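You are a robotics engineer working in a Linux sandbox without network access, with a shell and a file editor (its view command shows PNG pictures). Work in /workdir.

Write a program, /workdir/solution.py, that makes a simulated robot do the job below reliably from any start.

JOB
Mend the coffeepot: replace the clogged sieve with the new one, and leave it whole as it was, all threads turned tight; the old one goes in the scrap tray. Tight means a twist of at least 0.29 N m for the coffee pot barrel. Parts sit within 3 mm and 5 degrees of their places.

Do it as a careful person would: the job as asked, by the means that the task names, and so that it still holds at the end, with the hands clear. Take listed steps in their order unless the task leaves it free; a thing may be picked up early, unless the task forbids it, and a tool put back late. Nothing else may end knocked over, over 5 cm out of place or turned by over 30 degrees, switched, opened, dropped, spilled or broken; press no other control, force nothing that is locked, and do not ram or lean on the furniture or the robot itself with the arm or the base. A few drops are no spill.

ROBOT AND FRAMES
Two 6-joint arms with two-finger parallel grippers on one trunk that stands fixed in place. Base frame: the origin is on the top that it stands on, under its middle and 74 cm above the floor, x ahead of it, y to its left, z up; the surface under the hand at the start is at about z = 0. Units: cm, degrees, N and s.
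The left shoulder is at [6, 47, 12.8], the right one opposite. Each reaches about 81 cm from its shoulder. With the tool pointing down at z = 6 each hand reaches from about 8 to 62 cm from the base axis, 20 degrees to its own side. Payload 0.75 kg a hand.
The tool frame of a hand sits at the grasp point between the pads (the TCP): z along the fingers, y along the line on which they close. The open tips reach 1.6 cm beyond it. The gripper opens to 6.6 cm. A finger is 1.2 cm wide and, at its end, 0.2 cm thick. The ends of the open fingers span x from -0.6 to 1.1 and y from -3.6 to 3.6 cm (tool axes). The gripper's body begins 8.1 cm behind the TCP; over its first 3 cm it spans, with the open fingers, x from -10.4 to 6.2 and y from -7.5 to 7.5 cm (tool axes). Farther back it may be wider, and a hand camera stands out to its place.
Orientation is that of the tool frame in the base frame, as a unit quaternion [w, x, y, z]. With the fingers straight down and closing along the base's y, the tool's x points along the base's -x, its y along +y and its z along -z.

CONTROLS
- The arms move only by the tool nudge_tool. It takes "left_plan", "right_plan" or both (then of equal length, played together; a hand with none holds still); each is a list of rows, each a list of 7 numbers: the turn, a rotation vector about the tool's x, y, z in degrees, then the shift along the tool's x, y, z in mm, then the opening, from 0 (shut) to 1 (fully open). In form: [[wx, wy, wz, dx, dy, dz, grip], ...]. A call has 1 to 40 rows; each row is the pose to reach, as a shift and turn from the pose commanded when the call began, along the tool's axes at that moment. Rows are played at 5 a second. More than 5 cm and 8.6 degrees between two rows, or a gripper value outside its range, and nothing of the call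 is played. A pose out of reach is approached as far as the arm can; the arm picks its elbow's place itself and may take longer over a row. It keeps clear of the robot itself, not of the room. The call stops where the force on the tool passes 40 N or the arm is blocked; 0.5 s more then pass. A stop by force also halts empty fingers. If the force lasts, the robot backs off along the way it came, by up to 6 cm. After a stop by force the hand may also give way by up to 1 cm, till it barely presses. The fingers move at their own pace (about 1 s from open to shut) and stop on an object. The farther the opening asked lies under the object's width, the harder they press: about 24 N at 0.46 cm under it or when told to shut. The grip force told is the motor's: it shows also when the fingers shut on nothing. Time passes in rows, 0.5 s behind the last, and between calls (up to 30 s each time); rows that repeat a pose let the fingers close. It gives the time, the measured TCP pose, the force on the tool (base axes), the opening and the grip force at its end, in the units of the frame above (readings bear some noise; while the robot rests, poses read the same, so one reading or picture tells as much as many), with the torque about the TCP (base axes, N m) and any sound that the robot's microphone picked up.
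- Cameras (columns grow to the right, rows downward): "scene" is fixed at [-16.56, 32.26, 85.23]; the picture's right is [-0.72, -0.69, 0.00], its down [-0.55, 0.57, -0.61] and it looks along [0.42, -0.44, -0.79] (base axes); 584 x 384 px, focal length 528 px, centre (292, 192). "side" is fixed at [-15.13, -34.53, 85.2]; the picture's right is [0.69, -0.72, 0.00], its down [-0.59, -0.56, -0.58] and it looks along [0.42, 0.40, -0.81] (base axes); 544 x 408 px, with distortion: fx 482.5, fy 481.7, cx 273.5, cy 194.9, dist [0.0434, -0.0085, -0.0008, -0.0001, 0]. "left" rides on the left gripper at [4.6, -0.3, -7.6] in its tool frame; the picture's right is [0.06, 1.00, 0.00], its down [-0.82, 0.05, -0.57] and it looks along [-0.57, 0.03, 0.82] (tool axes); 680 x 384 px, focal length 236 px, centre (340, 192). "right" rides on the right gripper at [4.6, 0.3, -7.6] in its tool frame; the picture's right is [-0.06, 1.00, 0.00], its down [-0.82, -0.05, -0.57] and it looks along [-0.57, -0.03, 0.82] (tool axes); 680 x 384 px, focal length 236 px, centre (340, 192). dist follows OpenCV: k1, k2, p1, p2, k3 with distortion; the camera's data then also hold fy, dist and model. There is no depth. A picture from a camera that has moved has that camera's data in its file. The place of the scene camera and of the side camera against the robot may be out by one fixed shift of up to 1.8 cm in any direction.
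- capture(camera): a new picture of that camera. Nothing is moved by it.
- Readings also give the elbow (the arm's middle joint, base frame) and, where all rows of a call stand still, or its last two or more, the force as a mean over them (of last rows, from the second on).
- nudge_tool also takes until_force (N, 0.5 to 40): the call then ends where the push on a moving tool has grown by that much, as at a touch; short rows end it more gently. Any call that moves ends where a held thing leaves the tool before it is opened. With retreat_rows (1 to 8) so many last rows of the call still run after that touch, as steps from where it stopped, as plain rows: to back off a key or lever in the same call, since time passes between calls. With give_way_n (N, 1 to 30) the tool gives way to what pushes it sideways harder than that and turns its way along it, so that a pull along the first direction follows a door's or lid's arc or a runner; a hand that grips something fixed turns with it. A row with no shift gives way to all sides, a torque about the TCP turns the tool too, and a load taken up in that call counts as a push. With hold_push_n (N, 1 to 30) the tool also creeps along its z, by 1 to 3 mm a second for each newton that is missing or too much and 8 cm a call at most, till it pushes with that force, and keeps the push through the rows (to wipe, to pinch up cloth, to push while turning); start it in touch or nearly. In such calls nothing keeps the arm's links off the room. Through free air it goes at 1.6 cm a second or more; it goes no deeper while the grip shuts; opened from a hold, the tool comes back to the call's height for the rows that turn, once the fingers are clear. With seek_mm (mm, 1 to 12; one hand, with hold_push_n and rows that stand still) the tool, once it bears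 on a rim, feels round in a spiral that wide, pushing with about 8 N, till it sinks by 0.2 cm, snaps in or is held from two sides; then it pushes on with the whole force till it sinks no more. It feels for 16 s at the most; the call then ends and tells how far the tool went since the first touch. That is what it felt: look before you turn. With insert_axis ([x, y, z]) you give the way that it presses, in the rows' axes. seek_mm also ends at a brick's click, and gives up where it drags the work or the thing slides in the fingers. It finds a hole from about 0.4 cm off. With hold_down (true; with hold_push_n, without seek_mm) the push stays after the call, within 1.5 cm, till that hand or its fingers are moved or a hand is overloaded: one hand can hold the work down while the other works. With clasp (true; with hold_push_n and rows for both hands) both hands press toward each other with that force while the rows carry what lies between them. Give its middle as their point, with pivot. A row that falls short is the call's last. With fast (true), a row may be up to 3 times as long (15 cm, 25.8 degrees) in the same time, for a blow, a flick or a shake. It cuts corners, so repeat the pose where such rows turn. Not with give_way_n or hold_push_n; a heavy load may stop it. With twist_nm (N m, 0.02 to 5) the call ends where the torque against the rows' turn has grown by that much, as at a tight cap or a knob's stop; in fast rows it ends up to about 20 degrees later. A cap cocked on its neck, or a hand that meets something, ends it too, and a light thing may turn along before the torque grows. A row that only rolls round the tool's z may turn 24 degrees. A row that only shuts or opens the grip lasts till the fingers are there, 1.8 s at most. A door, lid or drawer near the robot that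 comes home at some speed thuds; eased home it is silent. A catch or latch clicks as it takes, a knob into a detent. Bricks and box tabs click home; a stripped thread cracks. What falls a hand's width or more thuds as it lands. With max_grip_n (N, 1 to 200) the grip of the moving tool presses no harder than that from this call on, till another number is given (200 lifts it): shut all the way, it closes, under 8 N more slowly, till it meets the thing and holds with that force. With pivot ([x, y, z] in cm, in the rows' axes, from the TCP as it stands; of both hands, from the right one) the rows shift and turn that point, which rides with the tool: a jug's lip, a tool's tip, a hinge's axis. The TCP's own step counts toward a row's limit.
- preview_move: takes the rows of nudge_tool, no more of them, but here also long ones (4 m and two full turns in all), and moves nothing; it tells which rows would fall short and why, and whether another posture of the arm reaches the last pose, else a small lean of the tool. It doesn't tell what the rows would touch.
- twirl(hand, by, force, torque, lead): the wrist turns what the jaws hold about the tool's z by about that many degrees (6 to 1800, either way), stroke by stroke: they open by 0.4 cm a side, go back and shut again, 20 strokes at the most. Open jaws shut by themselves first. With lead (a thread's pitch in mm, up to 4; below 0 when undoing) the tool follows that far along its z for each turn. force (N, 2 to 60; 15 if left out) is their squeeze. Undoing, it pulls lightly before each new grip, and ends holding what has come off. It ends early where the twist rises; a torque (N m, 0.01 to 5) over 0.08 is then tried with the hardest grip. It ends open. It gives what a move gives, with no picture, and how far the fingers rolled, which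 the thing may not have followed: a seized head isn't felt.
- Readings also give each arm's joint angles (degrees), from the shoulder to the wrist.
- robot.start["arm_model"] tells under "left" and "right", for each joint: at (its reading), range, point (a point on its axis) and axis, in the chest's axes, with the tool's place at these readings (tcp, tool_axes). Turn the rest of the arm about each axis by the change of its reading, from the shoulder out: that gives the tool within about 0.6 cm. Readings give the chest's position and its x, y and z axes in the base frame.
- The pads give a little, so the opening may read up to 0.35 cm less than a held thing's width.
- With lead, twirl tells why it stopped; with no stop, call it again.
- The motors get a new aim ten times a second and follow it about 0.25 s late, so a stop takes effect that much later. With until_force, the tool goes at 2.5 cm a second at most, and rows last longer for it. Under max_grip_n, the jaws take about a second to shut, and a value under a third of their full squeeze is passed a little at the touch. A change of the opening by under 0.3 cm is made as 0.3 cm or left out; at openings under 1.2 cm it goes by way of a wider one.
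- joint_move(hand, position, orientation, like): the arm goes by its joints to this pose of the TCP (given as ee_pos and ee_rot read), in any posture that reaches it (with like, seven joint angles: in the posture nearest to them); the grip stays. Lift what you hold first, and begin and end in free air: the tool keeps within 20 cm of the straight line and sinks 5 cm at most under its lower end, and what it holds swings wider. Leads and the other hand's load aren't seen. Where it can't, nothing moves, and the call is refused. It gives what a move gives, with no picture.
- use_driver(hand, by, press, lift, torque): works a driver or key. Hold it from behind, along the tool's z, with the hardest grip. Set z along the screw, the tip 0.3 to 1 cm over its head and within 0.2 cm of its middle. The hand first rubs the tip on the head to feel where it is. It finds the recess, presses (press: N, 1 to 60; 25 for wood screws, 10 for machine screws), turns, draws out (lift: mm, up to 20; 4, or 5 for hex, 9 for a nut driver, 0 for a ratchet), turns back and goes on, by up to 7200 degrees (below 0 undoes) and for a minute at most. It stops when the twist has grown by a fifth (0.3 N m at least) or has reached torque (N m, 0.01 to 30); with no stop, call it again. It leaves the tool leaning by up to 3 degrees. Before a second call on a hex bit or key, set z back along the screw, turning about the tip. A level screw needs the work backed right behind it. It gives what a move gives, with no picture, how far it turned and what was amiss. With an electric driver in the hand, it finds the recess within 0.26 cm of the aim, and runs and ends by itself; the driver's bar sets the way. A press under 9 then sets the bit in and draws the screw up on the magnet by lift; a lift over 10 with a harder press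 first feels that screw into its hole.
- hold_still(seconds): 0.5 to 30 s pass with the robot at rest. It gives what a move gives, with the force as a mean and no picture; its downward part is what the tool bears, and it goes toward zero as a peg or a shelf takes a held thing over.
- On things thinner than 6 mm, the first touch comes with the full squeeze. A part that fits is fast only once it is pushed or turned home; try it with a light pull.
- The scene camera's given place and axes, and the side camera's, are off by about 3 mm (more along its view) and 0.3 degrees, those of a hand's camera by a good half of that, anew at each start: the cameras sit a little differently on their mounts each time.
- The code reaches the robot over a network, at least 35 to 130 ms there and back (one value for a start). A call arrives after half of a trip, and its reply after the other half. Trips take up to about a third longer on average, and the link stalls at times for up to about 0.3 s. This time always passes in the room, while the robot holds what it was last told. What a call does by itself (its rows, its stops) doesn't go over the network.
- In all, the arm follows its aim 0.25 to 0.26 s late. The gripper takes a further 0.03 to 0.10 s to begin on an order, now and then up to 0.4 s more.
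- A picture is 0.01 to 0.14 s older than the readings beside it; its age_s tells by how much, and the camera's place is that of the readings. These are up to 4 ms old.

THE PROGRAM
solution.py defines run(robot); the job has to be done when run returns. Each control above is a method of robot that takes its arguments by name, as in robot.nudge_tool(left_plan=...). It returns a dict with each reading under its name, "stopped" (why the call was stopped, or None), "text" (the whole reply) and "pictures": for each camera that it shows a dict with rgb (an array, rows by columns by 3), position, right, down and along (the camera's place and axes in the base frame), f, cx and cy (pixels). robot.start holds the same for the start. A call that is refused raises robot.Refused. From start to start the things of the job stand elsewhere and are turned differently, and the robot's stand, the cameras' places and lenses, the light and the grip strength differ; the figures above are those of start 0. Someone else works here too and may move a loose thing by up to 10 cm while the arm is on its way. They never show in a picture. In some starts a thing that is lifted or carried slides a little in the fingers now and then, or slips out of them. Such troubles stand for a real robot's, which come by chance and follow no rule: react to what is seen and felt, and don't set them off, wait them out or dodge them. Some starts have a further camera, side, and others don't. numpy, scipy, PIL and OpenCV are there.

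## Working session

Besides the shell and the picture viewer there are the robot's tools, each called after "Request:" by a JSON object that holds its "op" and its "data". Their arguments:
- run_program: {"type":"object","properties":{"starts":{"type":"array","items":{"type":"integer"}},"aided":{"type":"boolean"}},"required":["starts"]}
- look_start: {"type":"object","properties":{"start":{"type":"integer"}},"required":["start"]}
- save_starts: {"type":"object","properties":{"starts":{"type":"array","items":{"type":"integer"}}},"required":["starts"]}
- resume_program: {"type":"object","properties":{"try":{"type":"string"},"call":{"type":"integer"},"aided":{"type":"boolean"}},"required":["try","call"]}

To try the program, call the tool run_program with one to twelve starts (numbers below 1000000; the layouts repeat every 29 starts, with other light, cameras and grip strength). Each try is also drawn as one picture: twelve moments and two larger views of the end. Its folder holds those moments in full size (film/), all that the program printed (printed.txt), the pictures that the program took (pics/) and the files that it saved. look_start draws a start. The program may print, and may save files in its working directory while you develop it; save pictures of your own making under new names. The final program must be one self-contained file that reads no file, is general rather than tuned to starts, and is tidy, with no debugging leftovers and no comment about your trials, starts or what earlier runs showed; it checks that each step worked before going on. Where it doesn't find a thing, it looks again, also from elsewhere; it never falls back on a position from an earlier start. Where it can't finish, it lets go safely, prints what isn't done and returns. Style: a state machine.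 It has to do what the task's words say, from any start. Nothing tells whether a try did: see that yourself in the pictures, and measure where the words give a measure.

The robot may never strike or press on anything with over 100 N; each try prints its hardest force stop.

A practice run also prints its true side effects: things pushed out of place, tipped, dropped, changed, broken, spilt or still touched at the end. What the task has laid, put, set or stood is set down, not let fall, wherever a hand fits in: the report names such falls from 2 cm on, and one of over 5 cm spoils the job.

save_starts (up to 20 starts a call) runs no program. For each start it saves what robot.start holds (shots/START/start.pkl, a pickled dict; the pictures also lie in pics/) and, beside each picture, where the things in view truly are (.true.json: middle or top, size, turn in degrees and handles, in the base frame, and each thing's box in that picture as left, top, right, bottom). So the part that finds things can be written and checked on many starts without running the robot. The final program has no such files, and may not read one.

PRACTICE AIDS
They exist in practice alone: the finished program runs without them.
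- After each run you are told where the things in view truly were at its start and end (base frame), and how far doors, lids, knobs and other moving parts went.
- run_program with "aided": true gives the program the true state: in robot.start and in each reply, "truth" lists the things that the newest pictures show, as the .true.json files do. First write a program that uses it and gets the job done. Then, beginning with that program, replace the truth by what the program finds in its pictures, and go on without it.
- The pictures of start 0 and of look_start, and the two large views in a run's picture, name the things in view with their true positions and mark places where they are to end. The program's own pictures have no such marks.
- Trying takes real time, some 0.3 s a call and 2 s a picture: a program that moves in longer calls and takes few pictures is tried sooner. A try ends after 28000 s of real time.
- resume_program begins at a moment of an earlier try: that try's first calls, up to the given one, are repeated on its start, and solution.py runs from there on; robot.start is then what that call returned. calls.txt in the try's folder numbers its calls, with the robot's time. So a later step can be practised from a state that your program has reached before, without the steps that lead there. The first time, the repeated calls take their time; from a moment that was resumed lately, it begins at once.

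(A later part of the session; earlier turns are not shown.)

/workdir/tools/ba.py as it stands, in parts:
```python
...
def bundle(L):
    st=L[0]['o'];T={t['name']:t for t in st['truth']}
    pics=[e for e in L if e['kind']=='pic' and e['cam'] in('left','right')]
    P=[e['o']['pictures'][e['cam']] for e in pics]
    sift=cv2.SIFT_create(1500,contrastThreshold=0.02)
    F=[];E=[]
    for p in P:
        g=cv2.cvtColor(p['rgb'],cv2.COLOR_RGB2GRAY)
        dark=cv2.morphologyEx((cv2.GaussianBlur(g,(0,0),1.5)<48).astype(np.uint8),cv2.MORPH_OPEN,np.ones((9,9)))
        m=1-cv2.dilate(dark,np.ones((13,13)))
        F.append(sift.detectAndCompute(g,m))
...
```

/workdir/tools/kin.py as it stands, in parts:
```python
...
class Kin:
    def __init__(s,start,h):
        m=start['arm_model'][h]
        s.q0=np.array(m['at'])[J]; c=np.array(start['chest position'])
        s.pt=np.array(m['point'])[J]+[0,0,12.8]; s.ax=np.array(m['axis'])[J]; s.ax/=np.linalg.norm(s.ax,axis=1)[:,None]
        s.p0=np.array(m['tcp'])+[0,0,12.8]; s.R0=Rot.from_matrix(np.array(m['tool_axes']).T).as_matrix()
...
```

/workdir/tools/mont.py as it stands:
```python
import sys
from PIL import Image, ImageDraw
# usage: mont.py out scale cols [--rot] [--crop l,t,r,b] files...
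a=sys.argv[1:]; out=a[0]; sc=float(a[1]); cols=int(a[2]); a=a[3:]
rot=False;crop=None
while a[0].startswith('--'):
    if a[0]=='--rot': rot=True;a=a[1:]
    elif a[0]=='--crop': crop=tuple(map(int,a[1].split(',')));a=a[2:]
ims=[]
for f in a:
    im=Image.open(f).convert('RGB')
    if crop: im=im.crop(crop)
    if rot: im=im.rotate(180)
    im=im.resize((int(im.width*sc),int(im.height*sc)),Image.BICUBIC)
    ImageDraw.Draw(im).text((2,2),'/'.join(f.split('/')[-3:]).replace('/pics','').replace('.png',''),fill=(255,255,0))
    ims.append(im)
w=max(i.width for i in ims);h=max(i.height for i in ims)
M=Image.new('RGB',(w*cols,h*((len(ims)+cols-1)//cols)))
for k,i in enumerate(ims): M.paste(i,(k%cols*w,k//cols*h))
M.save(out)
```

```bash
cd /workdir; python3 - <<'EOF'
import pickle
L=pickle.load(open('runs/004_start0/log.pkl','rb'))
e=[e for e in L if e['kind']=='pic'][0]
print({k:(v if k not in('pictures','truth') else '..') for k,v in e['o'].items()})
EOF
python3 - <<'EOF'
s=open('/workdir/tools/ba.py').read()
s=s.replace("""    pics=[e for e in L""","""    last=None
    for e in L:
        if e['kind']=='pic': e['o']={**last,**e['o']}
        else: last=e['o']
    pics=[e for e in L""")
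open('/workdir/tools/ba.py','w').write(s)
EOF
time python3 tools/ba.py runs/004_start0 runs/004_start22
```

```text
{'stopped': None, 'text': 'taken', 'taken': '', 'truth': '..', 'pictures': '..'}
median 0.11229058756660493 0.22633959934381787 185
appr   l 65 76 [27.38  7.9  22.92] dtcp [0.25 0.29 0.91] drot [-2.12  1.19  3.23] dq [-1.4  -1.11 -0.06  2.12 -0.14  2.1 ]
appr   l 75 77 [26.76  8.15 23.86] dtcp [0.05 0.31 0.91] drot [-2.13  1.22  3.22] dq [-1.19 -1.35  0.26  2.08 -0.24  2.32]
appr   l 81 75 [27.23  8.4  24.16] dtcp [0.18 0.39 0.89] drot [-2.17  1.23  3.21] dq [-1.41 -1.33  0.28  2.13 -0.26  2.12]
appr   l 70 78 [26.98  7.35 22.91] dtcp [0.2  0.18 0.93] drot [-2.14  1.17  3.21] dq [-1.26 -0.98 -0.29  2.1  -0.09  2.24]
appr   l 72 76 [27.09  7.77 23.02] dtcp [0.15 0.31 1.06] drot [-2.15  1.17  3.18] dq [-1.31 -1.24 -0.16  2.11  0.05  2.16]
appr   l 79 77 [27.    8.01 23.15] dtcp [0.14 0.32 0.67] drot [-2.07  1.3   3.2 ] dq [-1.34 -1.28  0.64  2.17 -0.59  2.12]
apprR  l 71 76 [27.    7.72 23.07] dtcp [0.13 0.28 0.96] drot [-2.05  1.04  3.17] dq [-1.19 -1.2  -0.04  1.95 -0.08  2.25]
apprR  l 70 76 [26.88  8.21 24.16] dtcp [0.13 0.32 0.91] drot [-2.35  1.21  3.25] dq [-1.33 -1.4   0.33  2.18 -0.45  2.24]
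apprR  l 64 77 [27.2   7.82 23.18] dtcp [0.11 0.31 0.88] drot [-2.12  1.47  3.2 ] dq [-1.37 -1.21  0.16  2.38 -0.14  2.16]
apprR  l 86 74 [26.9   8.17 24.32] dtcp [0.17 0.32 0.9 ] drot [-2.13  1.02  3.23] dq [-1.25 -1.26  0.14  1.9  -0.27  2.27]
apprR  l 68 76 [26.81  8.09 24.21] dtcp [0.15 0.34 0.93] drot [-2.13  1.23  3.35] dq [-1.32 -1.25  0.09  2.11 -0.15  2.36]
apprR  l 70 75 [26.83  8.08 24.23] dtcp [0.16 0.32 0.92] drot [-2.12  1.19  3.09] dq [-1.32 -1.21  0.05  2.07 -0.16  2.1 ]
grid   l 63 58 [20.32  9.74 23.16] dtcp [0.08 0.23 0.97] drot [-2.15  1.32  3.24] dq [-1.25 -1.35 -0.05  2.03 -0.15  2.12]
grid   l 51 72 [19.83 19.83 23.55] dtcp [-0.04  0.    0.77] drot [-2.11  1.19  3.26] dq [-1.27 -0.91 -0.52  2.03  0.07  2.03]
grid   l 48 62 [29.84 20.11 24.06] dtcp [-0.17  0.24  0.64] drot [-2.08  0.9   3.25] dq [-1.19 -1.16  0.2   2.04 -0.01  2.16]
grid   l 0 82 [20.32 29.84 23.98] dtcp [-0.18 -0.39  0.55] drot [-1.13  0.58  3.27] dq [-0.01  0.06 -1.08  1.15  0.48  3.33]
grid   l 20 96 [22.14 23.99 14.45] dtcp [-0.2  -0.    0.68] drot [-1.96  0.83  3.63] dq [-0.9  -1.37 -0.    1.84  0.22  2.2 ]
grid   l 0 88 [23.83 16.21 10.22] dtcp [0.9  0.21 2.35] drot [-5.18  3.66  4.81] dq [-4.68 -2.66 -1.22  6.32  1.57 -2.13]
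grid   l 66 47 [17.97  2.31 24.21] dtcp [0.15 0.35 1.12] drot [-2.02  1.47  3.18] dq [-1.14 -1.59  0.33  1.97 -0.31  2.45]
yaw    l 0 0 [24.03 13.7  23.38] dtcp [0. 0. 0.] drot [0. 0. 0.] dq [0. 0. 0. 0. 0. 0.]
yaw    l 26 49 [24.04 13.72 23.41] dtcp [-0.02  0.34  0.69] drot [-1.93  0.83  3.07] dq [-1.11 -1.44  0.5   1.67 -0.38  2.03]
yaw    l 5 57 [23.99 13.78 23.35] dtcp [0.15 0.13 0.84] drot [-2.1   1.08  3.19] dq [-1.34 -0.93 -0.41  1.98  0.01  1.95]
yaw    l 0 58 [23.97 13.8  23.35] dtcp [3.09 0.7  2.97] drot [-5.16  5.21  5.14] dq [-8.19  1.32 -7.11  7.21  4.35 -2.17]
grid   r 50 47 [ 20.14 -10.53  24.26] dtcp [ 0.65 -0.31  0.4 ] drot [-1.76 -1.7   0.11] dq [ 0.08  0.68 -1.64 -2.23  1.97 -0.25]
grid   r 48 26 [ 27.69 -10.06  24.27] dtcp [ 0.45 -0.15  0.45] drot [-1.94 -1.35  0.21] dq [ 0.38  1.12 -2.45 -2.17  2.32 -0.17]
grid   r 75 70 [20.18 -0.26 24.4 ] dtcp [ 0.6  -0.41  0.44] drot [-1.6  -1.28  0.01] dq [-0.13  1.08 -2.7  -1.78  2.77 -0.7 ]
grid   r 14 0 [ 20.17 -19.7   13.78] dtcp [0.62 0.04 0.56] drot [-2.06 -1.55  0.48] dq [ 0.51  0.98 -2.15 -2.41  2.31  0.72]
median 0.11048347445701268 0.2727458754081734 226
appr   l 95 91 [27.28  7.81 22.96] dtcp [0.03 0.32 0.8 ] drot [-1.46  1.83  1.9 ] dq [-1.28 -0.71 -0.45  2.35  0.76  0.94]
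appr   l 96 88 [26.76  8.23 24.13] dtcp [-0.15  0.39  0.77] drot [-1.45  1.84  1.83] dq [-1.12 -1.01  0.02  2.32  0.58  1.06]
appr   l 103 91 [27.03  8.57 24.16] dtcp [-0.09  0.45  0.78] drot [-1.49  1.86  1.84] dq [-1.26 -1.07  0.1   2.37  0.57  0.94]
appr   l 102 89 [27.17  7.55 22.98] dtcp [-0.05  0.25  0.8 ] drot [-1.45  1.83  1.85] dq [-1.13 -0.68 -0.48  2.35  0.75  1.05]
appr   l 89 89 [27.18  7.72 23.21] dtcp [-0.07  0.37  0.9 ] drot [-1.49  1.81  1.85] dq [-1.2  -0.91 -0.35  2.35  0.81  1.  ]
appr   l 88 90 [27.09  7.92 22.77] dtcp [-0.07  0.34  0.67] drot [-1.46  1.82  1.92] dq [-1.19 -0.93  0.14  2.35  0.38  1.02]
apprR  l 93 90 [27.12  7.74 23.08] dtcp [-0.04  0.37  0.83] drot [-1.33  1.84  1.87] dq [-1.2  -0.79 -0.39  2.3   0.88  1.  ]
apprR  l 92 89 [26.88  8.24 24.38] dtcp [-0.06  0.35  0.74] drot [-1.5   1.83  1.89] dq [-1.22 -0.88 -0.09  2.35  0.52  1.06]
apprR  l 94 89 [27.12  7.76 23.07] dtcp [-0.07  0.33  0.8 ] drot [-1.46  1.93  1.88] dq [-1.21 -0.83 -0.26  2.45  0.71  1.02]
apprR  l 96 90 [26.83  8.21 24.3 ] dtcp [-0.01  0.42  0.77] drot [-1.49  1.76  1.82] dq [-1.27 -0.97 -0.03  2.27  0.53  0.9 ]
apprR  l 86 88 [26.92  8.18 24.25] dtcp [-0.08  0.39  0.8 ] drot [-1.47  1.88  1.88] dq [-1.23 -0.92 -0.15  2.38  0.67  1.04]
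apprR  l 95 88 [26.91  8.14 24.26] dtcp [-0.08  0.36  0.75] drot [-1.42  1.81  1.85] dq [-1.17 -0.88 -0.11  2.3   0.6   1.05]
grid   l 87 59 [20.14  9.8  23.46] dtcp [0.05 0.41 0.85] drot [-1.47  2.    1.89] dq [-1.49 -1.09 -0.14  2.42  0.58  0.58]
grid   l 62 68 [20.05 19.82 23.75] dtcp [0.03 0.24 0.83] drot [-1.5   2.39  1.99] dq [-2.1  -0.48 -1.05  2.82  1.35 -0.01]
grid   l 66 66 [29.81 20.16 24.23] dtcp [-0.17  0.29  0.52] drot [-1.67  1.68  1.9 ] dq [-1.43 -0.67 -0.16  2.37  0.71  0.61]
grid   l 11 77 [20.39 29.88 24.07] dtcp [-0.06  0.09  0.52] drot [-1.44  1.89  1.91] dq [-2.16 -0.06 -0.92  2.38  1.14 -0.07]
grid   l 28 83 [21.97 24.05 14.65] dtcp [-0.27  0.13  0.53] drot [-1.33  1.58  2.43] dq [-1.17 -0.92 -0.15  2.13  0.89  0.68]
grid   l 7 102 [23.91 16.45 10.26] dtcp [-0.22  0.06  0.55] drot [-1.19  1.68  2.6 ] dq [-0.91 -0.81 -0.07  2.23  0.71  0.81]
grid   l 94 33 [17.9   2.26 24.25] dtcp [0.08 0.49 0.97] drot [-1.16  2.05  1.9 ] dq [-1.25 -1.17 -0.03  2.33  0.61  1.14]
yaw    l 0 70 [24.09 13.9  23.39] dtcp [-0.61  0.43 21.81] drot [-12.52   0.36  89.3 ] dq [  1.55  24.54 -87.2   -3.    50.89  88.33]
yaw    l 57 62 [24.09 13.92 23.4 ] dtcp [-0.13  0.44  0.67] drot [-1.3   1.75  1.93] dq [-1.3  -1.03  0.04  2.17  0.7   0.74]
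yaw    l 10 62 [24.05 13.94 23.43] dtcp [0.02 0.23 0.79] drot [-1.83  2.25  1.57] dq [-1.72 -0.66 -0.63  2.86  0.81  0.01]
yaw    l 7 85 [24.06 13.97 23.47] dtcp [-0.09  0.29  0.54] drot [-1.68  1.19  1.83] dq [-1.09 -1.17  0.46  1.86 -0.19  0.82]
grid   r 61 51 [ 19.92 -10.73  24.24] dtcp [-0.16  0.59  0.85] drot [-0.24 -0.33  1.71] dq [ 0.73  1.24 -3.25 -0.4   2.13 -1.02]
grid   r 62 80 [ 27.82 -10.22  24.24] dtcp [-0.23  0.62  0.87] drot [-0.4  -0.33  1.66] dq [ 0.9   1.34 -3.6  -0.49  2.43 -0.85]
grid   r 91 47 [20.09 -0.2  24.14] dtcp [0.05 0.44 0.8 ] drot [-0.19 -0.03  1.84] dq [ 0.12  2.6  -6.05 -0.08  3.63 -1.75]
grid   r 9 0 [ 19.84 -19.82  13.98] dtcp [-0.45  1.07  1.2 ] drot [-0.39 -0.17  1.22] dq [ 1.82  0.91 -3.37 -0.33  2.75  0.69]
real	0m15.684s
user	0m17.296s
sys	0m1.620s
```

```bash
cd /workdir
cat > dev/base.py <<'EOF'
import numpy as np, pickle, cv2
from scipy.spatial.transform import Rotation as Rot
np.set_printoptions(precision=2,suppress=True,linewidth=200)
def qR(q): return Rot.from_quat([q[1],q[2],q[3],q[0]]).as_matrix()
def rv(v): return Rot.from_rotvec(v,degrees=True).as_matrix()
def vr(R): return Rot.from_matrix(R).as_rotvec(degrees=True)
DOWN=np.diag([-1.,1,-1])
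def ori(yaw=0,pitch=0,roll=0): return rv([0,0,yaw])@rv([0,-pitch,0])@DOWN@rv([0,0,roll])
LOG=[]
OUT=open('out.txt','w')
def say(*a): print(*a,file=OUT,flush=True)
def save(): pickle.dump(LOG,open('log.pkl','wb'))
def truth(o): return {t['name']:t for t in o['truth']}
J=[0,1,3,4,5,6]
BAND=np.array([.3,1.0,.55,.2,.3,.35]); SAG=np.array([0,-.45,0,0,0,0])
class Arm:
    def __init__(s,robot,n,dq):
        s.r=robot;s.n=n;s.dq=np.array(dq,float)
        m=robot.start['arm_model'][n] if 'arm_model' in robot.start else MODEL[n]
        s.q0=np.array(m['at'])[J]
        s.pt=np.array(m['point'])[J]+[0,0,12.8]; s.ax=np.array(m['axis'])[J]; s.ax/=np.linalg.norm(s.ax,axis=1)[:,None]
        s.p0=np.array(m['tcp'])+[0,0,12.8]; s.R0=Rot.from_matrix(np.array(m['tool_axes']).T).as_matrix()
        s.s=np.zeros(6);s.g=1 if robot.start[n+'_width']>6.4 else 0;s.read(robot.start)
    def fk(s,q,jac=False):
        R=np.eye(3);t=np.zeros(3);A=[];P=[]
        Rs=rv(s.ax*(q-s.q0)[:,None])
        for i in range(6):
            A.append(R@s.ax[i]);P.append(R@s.pt[i]+t)
            t=t+R@(s.pt[i]-Rs[i]@s.pt[i]);R=R@Rs[i]
        p=R@s.p0+t
        if jac:
            A=np.array(A);return p,R@s.R0,np.r_[np.cross(A,p-np.array(P)).T*np.pi/180,A.T]
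        return p,R@s.R0
    def ik(s,p,R,q):
        q=np.array(q,float)
        for k in range(30):
            pp,RR,Jm=s.fk(q,True)
            e=np.r_[p-pp,vr(R@RR.T)]
            if np.abs(e).max()<1e-3:break
            d=np.linalg.solve(Jm.T@Jm+1e-5*np.eye(6),Jm.T@e); q+=d/max(1,np.abs(d).max()/15)
        return q
    def read(s,o):
        s.o=o
        s.q=s.ik(np.array(o[s.n+'_ee_pos']),qR(o[s.n+'_ee_rot']),np.array(o[s.n+'_joint angles'])[J])
        s.p,s.R=s.fk(s.q+s.dq)
        s.w=o[s.n+'_width']
    def go(s,p=None,R=None,g=None,tag='',step=3,hold=0,contact=False,comp=1,**k):
        R=s.R if R is None else R
        p=s.p if p is None else np.array(p,float)
        g=s.g if g is None else g
        w=vr(R@s.R.T)
        n=int(max(1,np.ceil(np.linalg.norm(p-s.p)/step),np.ceil(np.linalg.norm(w)/6)))
        qc0=s.q+SAG+BAND*s.s; pc,Rc=s.fk(qc0)
        q=s.q;rows=[];sg=s.s
        for i in range(1,n+1):
            qn=s.ik(s.p+(p-s.p)*i/n,rv(w*i/n)@s.R,q+s.dq)-s.dq
            sg=np.clip((qn-q)*n**.5/.12,-1,1)*comp;q=qn
            qc=q+SAG+BAND*sg;pp,RR=s.fk(qc)
            rows.append([float(x) for x in (*vr(Rc.T@RR),*(10*Rc.T@(pp-pc)),g)])
        rows+=[rows[-1]]*hold
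        o=s.r.nudge_tool(**{s.n+'_plan':rows},**k)
        s.g=g;s.read(o)
        s.s=(qc-s.q-SAG)/BAND
        if not contact: s.s=np.clip(s.s,-1,1)
        if o['stopped'] or 'hold_push_n' in k or 'give_way_n' in k: s.s=np.zeros(6)
        s.note(o,tag,p,R,q)
        return o
    def fine(s,p,R,tol=.06,n=4,tag='fine',**k):
        for i in range(n):
            s.go(p,R,tag=tag,**k)
            if np.linalg.norm((s.p-p)*[1,1,.4])<tol:break
    def grip(s,g,**k):
        s.g=g
        o=s.r.nudge_tool(**{s.n+'_plan':[[0,0,0,0,0,0,g]]*2},**k);s.read(o);s.note(o,'grip')
    def call(s,name,**k):
        o=getattr(s.r,name)(**k);s.read(o);s.s=np.zeros(6);s.note(o,name);return o
    def note(s,o,tag='',p=None,R=None,q=None):
        LOG.append(dict(kind='move',hand=s.n,p=s.p,R=s.R,o=o,tag=tag,q=s.q,qd=q,s=s.s))
        extra=[l for l in o['text'].split('\n') if not l.startswith(('left_','right_','chest','time_s','left joints','right joints'))]
        say(len(LOG),tag,s.n[0],o['time_s'],'p',s.p,'z',s.R[:,2]*57.3,('err %s %s'%(s.p-p,vr(s.R@R.T)) if p is not None else ''),'F',o[s.n+'_ft_force'],'T',o[s.n+'_wrist_torque'],'w',o[s.n+'_width'],o[s.n+'_grip_force'],o['stopped'] or '',extra or '')
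    def look(s,tag='',cam=None):
        o=s.r.capture(camera=cam or s.n)
        LOG.append(dict(kind='pic',hand=s.n,cam=cam or s.n,p=s.p,R=s.R,o={**s.o,**o},tag=tag,q=s.q))
        say(len(LOG),'pic',tag,cam or s.n,[(t['name'][-8:],t['centre'],t['yaw'],t['tilt'],t['size'],t['foot_top_z']) for t in o.get('truth',[]) if 'tilt' in t and not any(x in t['name'] for x in('leaf','board','tray'))])
        return o
EOF
python3 - <<'EOF'
import pickle
s=pickle.load(open('/workdir/shots/0/start.pkl','rb'))
open('/workdir/dev/base.py','a').write('MODEL='+repr(s['arm_model'])+'\n')
EOF
cat > dev/e2.py <<'EOF'
def run(robot):
    LOG.append(dict(kind='start',o=robot.start))
    L=Arm(robot,'left',[-1.3,-1.25,.1,2.1,-.15,2.2]);R=Arm(robot,'right',[.2,1,-2.3,-2.1,2.3,-.3])
    try:
        R.go([26,-14,14],ori(90,55))
        c=np.array([28.3,4.5,0]);Z=np.array([0,0,1.]);D=ori()
        L.fine(c+Z*24,D);L.look('lid')
        L.fine(c+Z*18.8,D);L.look('lid');R.look('side')
        L.grip(0);L.look('held')
        L.go(c+Z*21,D,step=.5);R.look('side');L.go(c+Z*25,D,step=1);L.look('held');R.look('side')
        a=np.array([17,16,0.])
        L.go(a+Z*25,D);L.fine(a+Z*6.,D);L.look('held')
        for z in (5.2,4.9,4.6,4.3,4.0): L.go(a+Z*z,D,contact=True,tag='down')
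        L.grip(1);L.go(a+Z*10,D);L.look('lid on table');L.go(a+Z*24,D)
        L.fine(c+Z*24,D);L.look('press');R.look('side')
        L.fine(c+Z*20,D);L.look('press')
    finally: save()
EOF
cat dev/base.py dev/e2.py > solution.py
```

```text
(no output)
```

Request:
{"op": "run_program", "data": {"starts": [0], "aided": true}}

```text
start 0: the program ran to its end; ended at 40 s after 45 calls; force stops 0; side effects: none; picture: runs/005_start0/film.png
truly, at the start (base frame, cm): coffee pot jug middle [28.5, 4.3, 4.8], turned -59.0 degrees; new sieve middle [32.5, 19.5, 2.1], turned 23.0 degrees; coffee pot lid middle [28.3, 4.5, 16.5], turned -59.0 degrees; coffee pot barrel middle [28.3, 4.5, 11.7], turned -59.0 degrees; pasado scrap top [18.8, -17.8, 0.4], turned -98.0 degrees; coffee pot leaflet middle [50.7, 1.4, 13.3], turned -88.0 degrees; coffee pot board middle [25.3, 28.9, 0.4], turned -107.0 degrees; scrap tray middle [18.8, -17.8, 0.9], turned -98.0 degrees; blue school t-shirt middle [45.0, 47.4, 3.2], its own corners (two of the hem, then the upper outer ends) [[37.1, 46.9, 0.1], [44.3, 47.8, 0.1], [50.0, 37.6, 0.1], [39.5, 55.1, 0.1]], the middle of its top edge [53.4, 45.2, 0.5], 20% lying open
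truly, at the end (base frame, cm): coffee pot jug middle [28.5, 4.1, 4.8], turned -59.0 degrees; new sieve middle [32.5, 19.5, 2.1], turned 23.0 degrees; coffee tamper middle [28.4, 4.3, 12.6], turned -59.0 degrees; coffee pot lid middle [17.7, 17.0, 2.3], turned -50.0 degrees; coffee pot barrel middle [28.4, 4.4, 11.7], turned -59.0 degrees; clogged sieve middle [28.4, 4.4, 9.9], turned -59.0 degrees; pasado scrap top [18.8, -17.8, 0.4], turned -98.0 degrees; scrap tray middle [18.8, -17.8, 0.9], turned -98.0 degrees; coffee pot leaflet middle [50.7, 1.4, 13.3], turned -88.0 degrees; coffee pot board middle [25.3, 28.9, 0.4], turned -107.0 degrees
```

```bash
cd /workdir; cut -c1-330 runs/005_start0/out.txt | sed "s/('pot jug.*//" ; tail -1 runs/005_start0/out.txt;  python3 tools/mont.py /tmp/a.png 1.5 4 --rot --crop 190,0,490,300 $(ls runs/005_start0/pics/*.png | tail -n +5)
```

```text
2  r 4.3 p [ 26.08 -14.12  13.84] z [ -0.05  46.85 -32.99] err [ 0.08 -0.12 -0.16] [-0.15 -0.07  0.11] F [-0.2, 2.1, 4.2] T [-0.14, -0.17, -0.15] w 6.59 0.1  
3 fine l 6.2 p [28.4   4.27 23.66] z [ -0.16   0.3  -57.3 ] err [ 0.1  -0.23 -0.34] [0.3  0.16 0.15] F [-6.6, 15.8, -8.0] T [-0.28, -0.06, -0.08] w 6.59 0.0  
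4 fine l 6.9 p [28.36  4.26 23.69] z [ -0.26   0.53 -57.3 ] err [ 0.06 -0.24 -0.31] [ 0.53  0.26 -0.32] F [5.9, -11.9, 4.4] T [0.03, 0.07, 0.0] w 6.59 0.0  
5 fine l 7.7 p [28.26  4.49 23.73] z [ -0.17   0.19 -57.3 ] err [-0.04 -0.01 -0.27] [0.19 0.17 0.28] F [8.3, -15.8, 6.7] T [0.22, 0.06, -0.03] w 6.59 0.2  
6 fine l 8.5 p [28.22  4.54 23.84] z [ -0.16   0.18 -57.3 ] err [-0.08  0.04 -0.16] [ 0.18  0.16 -0.18] F [-4.1, 6.5, -6.2] T [-0.13, -0.02, -0.02] w 6.59 0.0  
7 pic lid left [(' pot jug', [28.5, 4.3, 4.8], -59.0, 0, [17.0, 8.6, 9.5], [0.0, 9.5]), ('ew sieve', [32.5, 19.5, 2.1], 23.0, 12, [5.9, 5.9, 3.1], [-0.3, 4.5]), (' pot lid', [28.3, 4.5, 16.5], -59.0, 0, [6.2, 6.2, 4.6], [14.2, 18.8]), ('t barrel', [28.3, 4.5, 11.7], -59.0, 0, [6.0, 6.0, 6.2], [8.6, 14.8])]
8 fine l 9.6 p [28.28  4.57 18.91] z [ -0.09   0.39 -57.3 ] err [-0.02  0.07  0.11] [0.39 0.09 0.09] F [8.1, -14.7, 4.3] T [0.16, 0.15, -0.02] w 6.59 0.1  
9 fine l 10.4 p [28.27  4.55 18.72] z [  0.25  -0.3  -57.3 ] err [-0.03  0.05 -0.08] [-0.3  -0.25  0.01] F [6.5, -12.1, 1.9] T [0.21, 0.06, 0.04] w 6.59 0.0  
10 fine l 11.1 p [28.29  4.49 18.97] z [  0.25  -0.53 -57.3 ] err [-0.01 -0.01  0.17] [-0.53 -0.25 -0.12] F [-6.2, 12.0, -4.9] T [-0.15, -0.19, 0.02] w 6.59 0.1  
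11 fine l 11.9 p [28.26  4.57 18.81] z [ -0.2    0.39 -57.3 ] err [-0.04  0.07  0.01] [0.39 0.2  0.09] F [-6.8, 14.0, -5.9] T [-0.2, -0.08, -0.02] w 6.59 0.1  
12 pic lid left [(' pot jug', [28.5, 4.3, 4.8], -59.0, 0, [17.0, 8.6, 9.5], [0.0, 9.5]), ('ew sieve', [32.5, 19.5, 2.1], 23.0, 12, [5.9, 5.9, 3.1], [-0.3, 4.5]), (' pot lid', [28.3, 4.5, 16.5], -59.0, 0, [6.2, 6.2, 4.6], [14.2, 18.8]), ('t barrel', [28.3, 4.5, 11.7], -59.0, 0, [6.0, 6.0, 6.2], [8.6, 14.8])]
13 pic side right [(' pot jug', [28.5, 4.3, 4.8], -59.0, 0, [17.0, 8.6, 9.5], [0.0, 9.5]), ('ew sieve', [32.5, 19.5, 2.1], 23.0, 12, [5.9, 5.9, 3.1], [-0.3, 4.5]), (' pot lid', [28.3, 4.5, 16.5], -59.0, 0, [6.2, 6.2, 4.6], [14.2, 18.8]), ('t barrel', [28.3, 4.5, 11.7], -59.0, 0, [6.0, 6.0, 6.2], [8.6, 14.8])]
14 grip l 13.5 p [28.15  4.51 19.32] z [  0.13  -0.41 -57.3 ]  F [-2.0, 2.7, 7.3] T [0.03, 0.11, 0.02] w 3.63 23.9  
15 pic held left [(' pot jug', [28.6, 4.1, 4.8], -59.0, 1, [17.0, 8.6, 9.5], [0.0, 9.6]), ('ew sieve', [32.5, 19.5, 2.1], 23.0, 12, [5.9, 5.9, 3.1], [-0.3, 4.5]), (' pot lid', [28.5, 4.1, 16.5], -59.0, 1, [6.2, 6.2, 4.6], [14.2, 18.9]), ('t barrel', [28.4, 4.3, 11.7], -59.0, 1, [6.0, 6.0, 6.2], [8.6, 14.9])]
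16  l 15.0 p [28.31  4.52 20.41] z [ -0.53   0.85 -57.29] err [ 0.01  0.02 -0.59] [ 0.85  0.53 -0.17] F [-7.5, 13.2, -6.9] T [-0.25, -0.02, 0.01] w 3.63 23.5  
17 pic side right [(' pot jug', [28.5, 4.1, 4.8], -59.0, 0, [17.0, 8.6, 9.5], [0.0, 9.5]), ('ew sieve', [32.5, 19.5, 2.1], 23.0, 12, [5.9, 5.9, 3.1], [-0.3, 4.5]), ('e tamper', [28.4, 4.3, 12.6], -59.0, 0, [5.2, 5.2, 7.9], [8.6, 16.5]), (' pot lid', [28.7, 4.2, 17.6], -59.0, 2, [6.2, 6.2, 4.6], [15.2, 20.0]), ('t barrel', [28.4,
18  l 17.0 p [28.33  4.54 24.42] z [ -0.37   1.   -57.29] err [ 0.03  0.04 -0.58] [1.   0.37 0.19] F [-5.7, 10.7, -5.0] T [-0.05, -0.1, -0.01] w 3.63 23.7  
19 pic held left [(' pot jug', [28.5, 4.1, 4.8], -59.0, 0, [17.0, 8.6, 9.5], [0.0, 9.5]), ('ew sieve', [32.5, 19.5, 2.1], 23.0, 12, [5.9, 5.9, 3.1], [-0.3, 4.5]), ('e tamper', [28.4, 4.3, 12.6], -59.0, 0, [5.2, 5.2, 7.9], [8.6, 16.5]), (' pot lid', [28.7, 4.2, 21.6], -59.0, 2, [6.2, 6.2, 4.6], [19.2, 24.0]), ('t barrel', [28.4, 
20 pic side right [(' pot jug', [28.5, 4.1, 4.8], -59.0, 0, [17.0, 8.6, 9.5], [0.0, 9.5]), ('ew sieve', [32.5, 19.5, 2.1], 23.0, 12, [5.9, 5.9, 3.1], [-0.3, 4.5]), ('e tamper', [28.4, 4.3, 12.6], -59.0, 0, [5.2, 5.2, 7.9], [8.6, 16.5]), (' pot lid', [28.7, 4.2, 21.6], -59.0, 2, [6.2, 6.2, 4.6], [19.2, 24.0]), ('t barrel', [28.4,
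21  l 18.9 p [17.08 16.13 24.84] z [  0.08   0.35 -57.3 ] err [ 0.08  0.13 -0.16] [ 0.35 -0.08  0.08] F [4.7, -8.0, 4.7] T [0.21, 0.07, -0.03] w 3.63 23.8  
22 fine l 21.1 p [16.99 16.3   5.56] z [ -0.15   0.59 -57.3 ] err [-0.01  0.3  -0.44] [0.59 0.15 0.1 ] F [0.3, -0.1, 3.6] T [0.15, 0.04, 0.02] w 3.63 23.5  
23 fine l 21.8 p [17.03 16.16  5.91] z [ -0.04   0.36 -57.3 ] err [ 0.03  0.16 -0.09] [ 0.36  0.04 -0.15] F [-0.2, 0.4, -7.3] T [-0.26, 0.0, 0.05] w 3.63 24.1  
24 fine l 22.6 p [17.04 15.94  6.  ] z [  0.06   0.02 -57.3 ] err [ 0.04 -0.06  0.  ] [ 0.02 -0.06 -0.04] F [-0.3, 2.9, -4.0] T [0.24, 0.13, 0.03] w 3.63 23.8  
25 fine l 23.4 p [17.03 16.07  5.89] z [  0.07   0.13 -57.3 ] err [ 0.03  0.07 -0.11] [ 0.13 -0.07 -0.03] F [2.5, -9.2, -0.9] T [0.0, -0.04, 0.01] w 3.63 23.4  
26 pic held left [(' pot jug', [28.5, 4.1, 4.8], -59.0, 0, [17.0, 8.6, 9.5], [0.0, 9.5]), ('ew sieve', [32.5, 19.5, 2.1], 23.0, 12, [5.9, 5.9, 3.1], [-0.3, 4.5]), ('e tamper', [28.4, 4.3, 12.6], -59.0, 0, [5.2, 5.2, 7.9], [8.6, 16.5]), (' pot lid', [17.4, 15.8, 3.4], -60.0, 1, [6.2, 6.2, 4.6], [1.0, 5.7]), ('t barrel', [28.4, 4.
27 down l 24.3 p [17.01 16.13  4.94] z [ -0.01   0.49 -57.3 ] err [ 0.01  0.13 -0.26] [0.49 0.01 0.02] F [1.1, -1.9, 4.8] T [0.24, 0.04, -0.01] w 3.63 23.2  
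28 down l 25.1 p [17.02 16.07  4.86] z [ -0.12   0.26 -57.3 ] err [ 0.02  0.07 -0.04] [ 0.26  0.12 -0.2 ] F [1.3, -3.8, 5.6] T [0.17, 0.08, 0.07] w 3.63 23.3  
29 down l 25.8 p [17.02 16.09  4.82] z [  0.    -0.09 -57.3 ] err [0.02 0.09 0.22] [-0.09 -0.   -0.19] F [-0.3, 1.3, 19.1] T [0.12, 0.12, 0.0] w 3.63 23.4  
30 down l 26.6 p [17.03 16.06  4.81] z [  0.12  -0.31 -57.3 ] err [0.03 0.06 0.51] [-0.31 -0.12 -0.19] F [1.2, 2.5, 27.5] T [0.4, 0.17, 0.05] w 3.63 23.9  
31 down l 27.4 p [17.03 16.05  4.81] z [  0.23  -0.31 -57.3 ] err [0.03 0.05 0.81] [-0.31 -0.23 -0.07] F [0.3, 5.6, 36.4] T [0.64, 0.17, 0.07] w 3.63 23.3  
32 grip l 28.8 p [16.7  16.19  3.7 ] z [  0.02   0.52 -57.3 ]  F [-0.9, -1.3, 3.5] T [0.25, 0.12, 0.1] w 6.59 0.2  
33  l 30.1 p [17.29 16.06 11.23] z [  0.15  -0.87 -57.29] err [0.29 0.06 1.23] [-0.87 -0.16 -0.58] F [0.3, -0.8, -5.0] T [-0.21, -0.11, -0.06] w 6.59 0.0  
34 pic lid on table left [(' pot jug', [28.5, 4.1, 4.8], -59.0, 0, [17.0, 8.6, 9.5], [0.0, 9.5]), ('ew sieve', [32.5, 19.5, 2.1], 23.0, 12, [5.9, 5.9, 3.1], [-0.3, 4.5]), ('e tamper', [28.4, 4.3, 12.6], -59.0, 0, [5.2, 5.2, 7.9], [8.6, 16.5]), (' pot lid', [17.7, 17.0, 2.3], -50.0, 0, [6.2, 6.2, 4.6], [0.0, 4.6]), ('t barrel', [
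35  l 31.8 p [17.23 16.05 25.08] z [  0.65  -1.6  -57.27] err [0.23 0.05 1.08] [-1.6  -0.64  0.33] F [-0.9, 4.9, -5.2] T [-0.16, -0.08, -0.02] w 6.59 0.0  
36 fine l 33.6 p [28.36  4.54 24.85] z [  0.2   -0.97 -57.29] err [0.06 0.04 0.85] [-0.97 -0.2  -0.34] F [-7.6, 13.5, -8.6] T [-0.19, -0.08, 0.01] w 6.59 0.1  
37 fine l 34.4 p [28.33  4.3  24.27] z [  0.07  -0.27 -57.3 ] err [ 0.03 -0.2   0.27] [-0.27 -0.07  0.13] F [-2.7, 7.8, -1.9] T [-0.2, 0.0, -0.03] w 6.59 0.1  
38 fine l 35.1 p [28.41  4.45 23.73] z [ -0.15   0.41 -57.3 ] err [ 0.11 -0.05 -0.27] [ 0.41  0.15 -0.3 ] F [7.7, -18.0, 7.2] T [0.22, 0.16, -0.02] w 6.59 0.1  
39 fine l 35.9 p [28.36  4.46 23.75] z [ -0.27   0.3  -57.3 ] err [ 0.06 -0.04 -0.25] [0.3  0.27 0.04] F [3.2, -3.6, -2.6] T [-0.16, -0.2, -0.03] w 6.59 0.0  
40 pic press left [(' pot jug', [28.5, 4.1, 4.8], -59.0, 0, [17.0, 8.6, 9.5], [0.0, 9.5]), ('ew sieve', [32.5, 19.5, 2.1], 23.0, 12, [5.9, 5.9, 3.1], [-0.3, 4.5]), ('e tamper', [28.4, 4.3, 12.6], -59.0, 0, [5.2, 5.2, 7.9], [8.6, 16.5]), (' pot lid', [17.7, 17.0, 2.3], -50.0, 0, [6.2, 6.2, 4.6], [0.0, 4.6]), ('t barrel', [28.4, 4
41 pic side right [(' pot jug', [28.5, 4.1, 4.8], -59.0, 0, [17.0, 8.6, 9.5], [0.0, 9.5]), ('ew sieve', [32.5, 19.5, 2.1], 23.0, 12, [5.9, 5.9, 3.1], [-0.3, 4.5]), ('e tamper', [28.4, 4.3, 12.6], -59.0, 0, [5.2, 5.2, 7.9], [8.6, 16.5]), (' pot lid', [17.7, 17.0, 2.3], -50.0, 0, [6.2, 6.2, 4.6], [0.0, 4.6]), ('t barrel', [28.4, 4
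42 fine l 37.1 p [28.4   4.58 20.31] z [  0.26  -0.3  -57.3 ] err [0.1  0.08 0.31] [-0.3  -0.26  0.12] F [8.5, -15.1, 4.5] T [0.15, 0.16, -0.01] w 6.59 0.1  
43 fine l 37.9 p [28.17  4.57 20.32] z [ -0.09  -0.3  -57.3 ] err [-0.13  0.07  0.32] [-0.3   0.09 -0.11] F [1.5, -3.4, 3.9] T [0.14, -0.01, 0.03] w 6.59 0.0  
44 fine l 38.7 p [28.29  4.34 20.14] z [  0.14  -0.18 -57.3 ] err [-0.01 -0.16  0.14] [-0.18 -0.14 -0.11] F [-6.4, 12.9, -5.5] T [-0.24, -0.04, -0.03] w 6.59 0.1  
45 fine l 39.7 p [28.43  4.46 20.02] z [ -0.2   -0.18 -57.3 ] err [ 0.13 -0.04  0.02] [-0.18  0.2   0.24] F [8.5, -14.9, 4.8] T [0.16, 0.13, 0.04] w 6.59 0.1  
46 pic press left [(' pot jug', [28.5, 4.1, 4.8], -59.0, 0, [17.0, 8.6, 9.5], [0.0, 9.5]), ('ew sieve', [32.5, 19.5, 2.1], 23.0, 12, [5.9, 5.9, 3.1], [-0.3, 4.5]), ('e tamper', [28.4, 4.3, 12.6], -59.0, 0, [5.2, 5.2, 7.9], [8.6, 16.5]), (' pot lid', [17.7, 17.0, 2.3], -50.0, 0, [6.2, 6.2, 4.6], [0.0, 4.6]), ('t barrel', [28.4, 4
46 pic press left [(' pot jug', [28.5, 4.1, 4.8], -59.0, 0, [17.0, 8.6, 9.5], [0.0, 9.5]), ('ew sieve', [32.5, 19.5, 2.1], 23.0, 12, [5.9, 5.9, 3.1], [-0.3, 4.5]), ('e tamper', [28.4, 4.3, 12.6], -59.0, 0, [5.2, 5.2, 7.9], [8.6, 16.5]), (' pot lid', [17.7, 17.0, 2.3], -50.0, 0, [6.2, 6.2, 4.6], [0.0, 4.6]), ('t barrel', [28.4, 4.4, 11.7], -59.0, 0, [6.0, 6.0, 6.2], [8.6, 14.8]), ('ed sieve', [28.4, 4.4, 9.9], -59.0, 0, [5.9, 5.9, 3.1], [8.3, 11.4])]
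```

View /tmp/a.png

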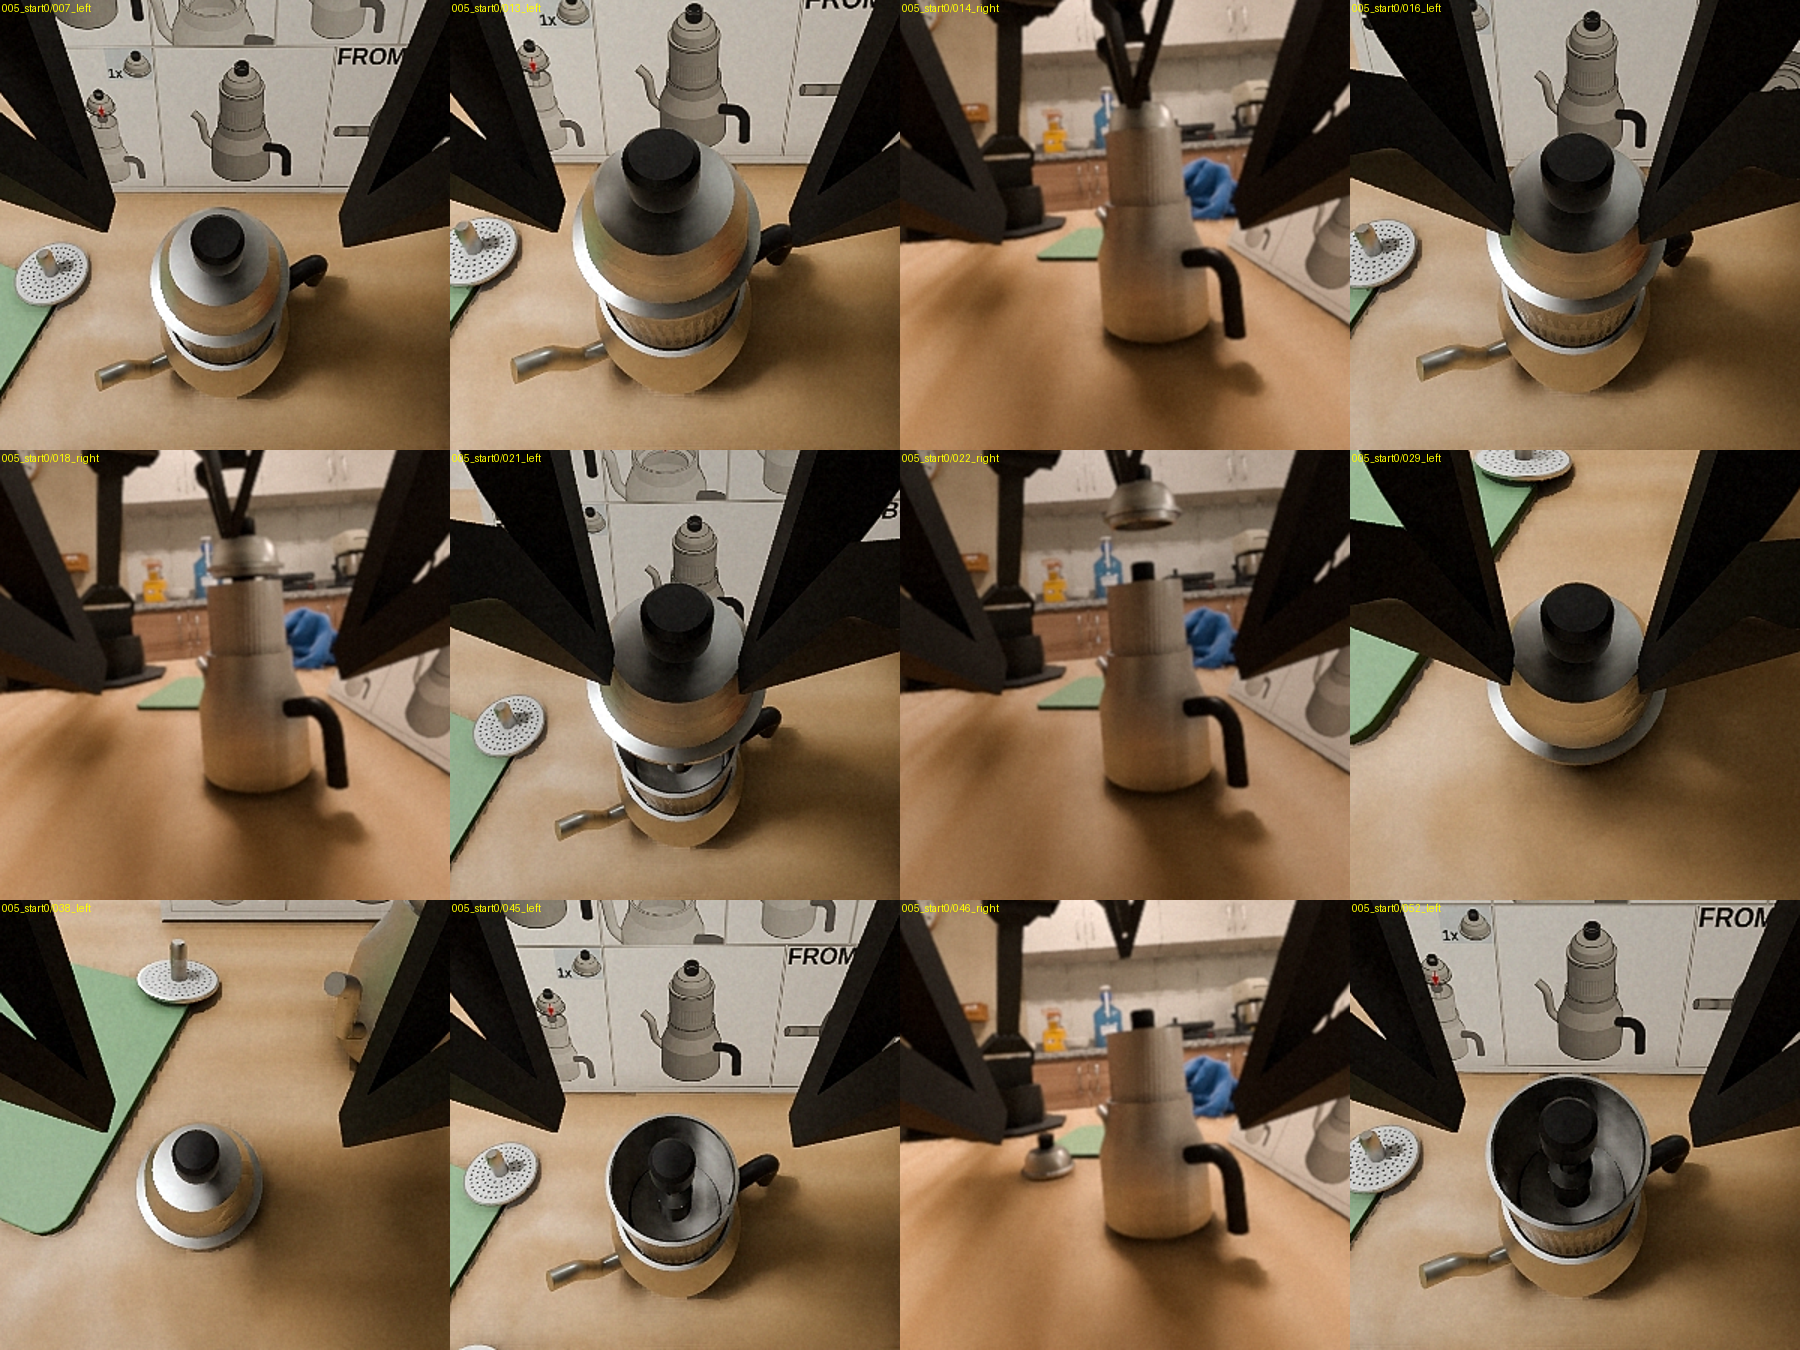

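```bash
cd /workdir; python3 - <<'EOF'
s=open('dev/base.py').read()
s=s.replace("""[(t['name'][-8:],t['centre'],t['yaw'],t['tilt'],t['size'],t['foot_top_z']) for t in o.get('truth',[]) if 'tilt' in t and not any(x in t['name'] for x in('leaf','board','tray'))])""",
"""' '.join('%s%s y%d t%d'%(t['name'].replace('coffee ','').replace('pot ','')[:4],t['centre'],t['yaw'],t['tilt']) for t in o.get('truth',[]) if 'tilt' in t and not any(x in t['name'] for x in('leaf','board','tray'))).replace(', ',','))""")
s=s.replace("""'p',s.p,'z',s.R[:,2]*57.3,('err %s %s'%(s.p-p,vr(s.R@R.T)) if p is not None else '')""","""'p',s.p,'z',(s.R[:2,2]*57.3).round(1),('err %s'%(s.p-p) if p is not None else '')""")
open('dev/base.py','w').write(s)
EOF
cat > dev/e3.py <<'EOF'
def run(robot):
    LOG.append(dict(kind='start',o=robot.start))
    L=Arm(robot,'left',[-1.3,-1.25,.1,2.1,-.15,2.2]);R=Arm(robot,'right',[.2,1,-2.3,-2.1,2.3,-.3])
    try:
        c=np.array([28.4,4.35,0]);Z=np.array([0,0,1.]);D=ori();X=np.array([.3,0,0])
        L.grip(.55);L.fine(c+X+Z*16.6,D,comp=.8,n=3);L.look('tamper');R.look('side')
        L.grip(0);L.look('held')
        L.go(c+X+Z*24.5,D,step=.7);L.look('held');R.look('side')
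        a=np.array([16,26,0.])
        L.go(a+Z*24,D);L.fine(a+Z*10.5,D,n=2);L.look('held')
        L.go(a+Z*7.5,D,step=.3,until_force=6)
        L.grip(.55);L.go(a+Z*15,D);L.grip(1);L.look('tamper on table');L.go(a+Z*24,D)
        L.fine(c+X+Z*22,D,n=2);L.look('barrel')
        L.fine(c+X+Z*17.5,D,n=2);L.look('barrel')
        L.go([26,14,24],D)
        R.go([24,-18,20],ori(0,0))
        L.go([24,8,24],ori(-90,30)); L.go([24,4,24],ori(-90,50));L.look('gripper')
        R.grip(0);L.look('gripper')
        R.go([24,-18,20],ori(90,0));L.look('gripper')
        R.grip(1);L.look('gripper')
        L.go([26,14,24],D)
    finally: save()
EOF
cat dev/base.py dev/e3.py > solution.py
```

```text
(no output)
```

Request:
{"op": "resume_program", "data": {"try": "runs/005_start0", "call": 44, "aided": true}}

```text
start 0: the program ran to its end; ended at 89 s after 39 calls; force stops 0; side effects: none; picture: runs/006_start0/film.png
truly, at the start (base frame, cm): coffee pot jug middle [28.5, 4.3, 4.8], turned -59.0 degrees; new sieve middle [32.5, 19.5, 2.1], turned 23.0 degrees; coffee pot lid middle [28.3, 4.5, 16.5], turned -59.0 degrees; coffee pot barrel middle [28.3, 4.5, 11.7], turned -59.0 degrees; pasado scrap top [18.8, -17.8, 0.4], turned -98.0 degrees; coffee pot leaflet middle [50.7, 1.4, 13.3], turned -88.0 degrees; coffee pot board middle [25.3, 28.9, 0.4], turned -107.0 degrees; scrap tray middle [18.8, -17.8, 0.9], turned -98.0 degrees; blue school t-shirt middle [45.0, 47.4, 3.2], its own corners (two of the hem, then the upper outer ends) [[37.1, 46.9, 0.1], [44.3, 47.8, 0.1], [50.0, 37.6, 0.1], [39.5, 55.1, 0.1]], the middle of its top edge [53.4, 45.2, 0.5], 20% lying open
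truly, at the end (base frame, cm): coffee pot jug middle [28.5, 4.1, 4.8], turned -59.0 degrees; new sieve middle [32.5, 19.5, 2.1], turned 23.0 degrees; coffee tamper middle [16.0, 25.9, 4.8], turned -59.0 degrees; coffee pot lid middle [17.7, 17.0, 2.3], turned -50.0 degrees; coffee pot barrel middle [28.4, 4.4, 11.7], turned -59.0 degrees; clogged sieve middle [28.4, 4.4, 9.9], turned -59.0 degrees; pasado scrap top [18.8, -17.8, 0.4], turned -98.0 degrees; scrap tray middle [18.8, -17.8, 0.9], turned -98.0 degrees; coffee pot board middle [25.3, 28.9, 0.4], turned -107.0 degrees; coffee pot leaflet middle [50.7, 1.4, 13.3], turned -88.0 degrees; blue school t-shirt middle [45.0, 47.4, 3.2], its own corners (two of the hem, then the upper outer ends) [[37.1, 46.9, 0.1], [44.3, 47.8, 0.1], [50.0, 37.6, 0.1], [39.5, 55.1, 0.1]], the middle of its top edge [53.4, 45.2, 0.5], 20% lying open
```

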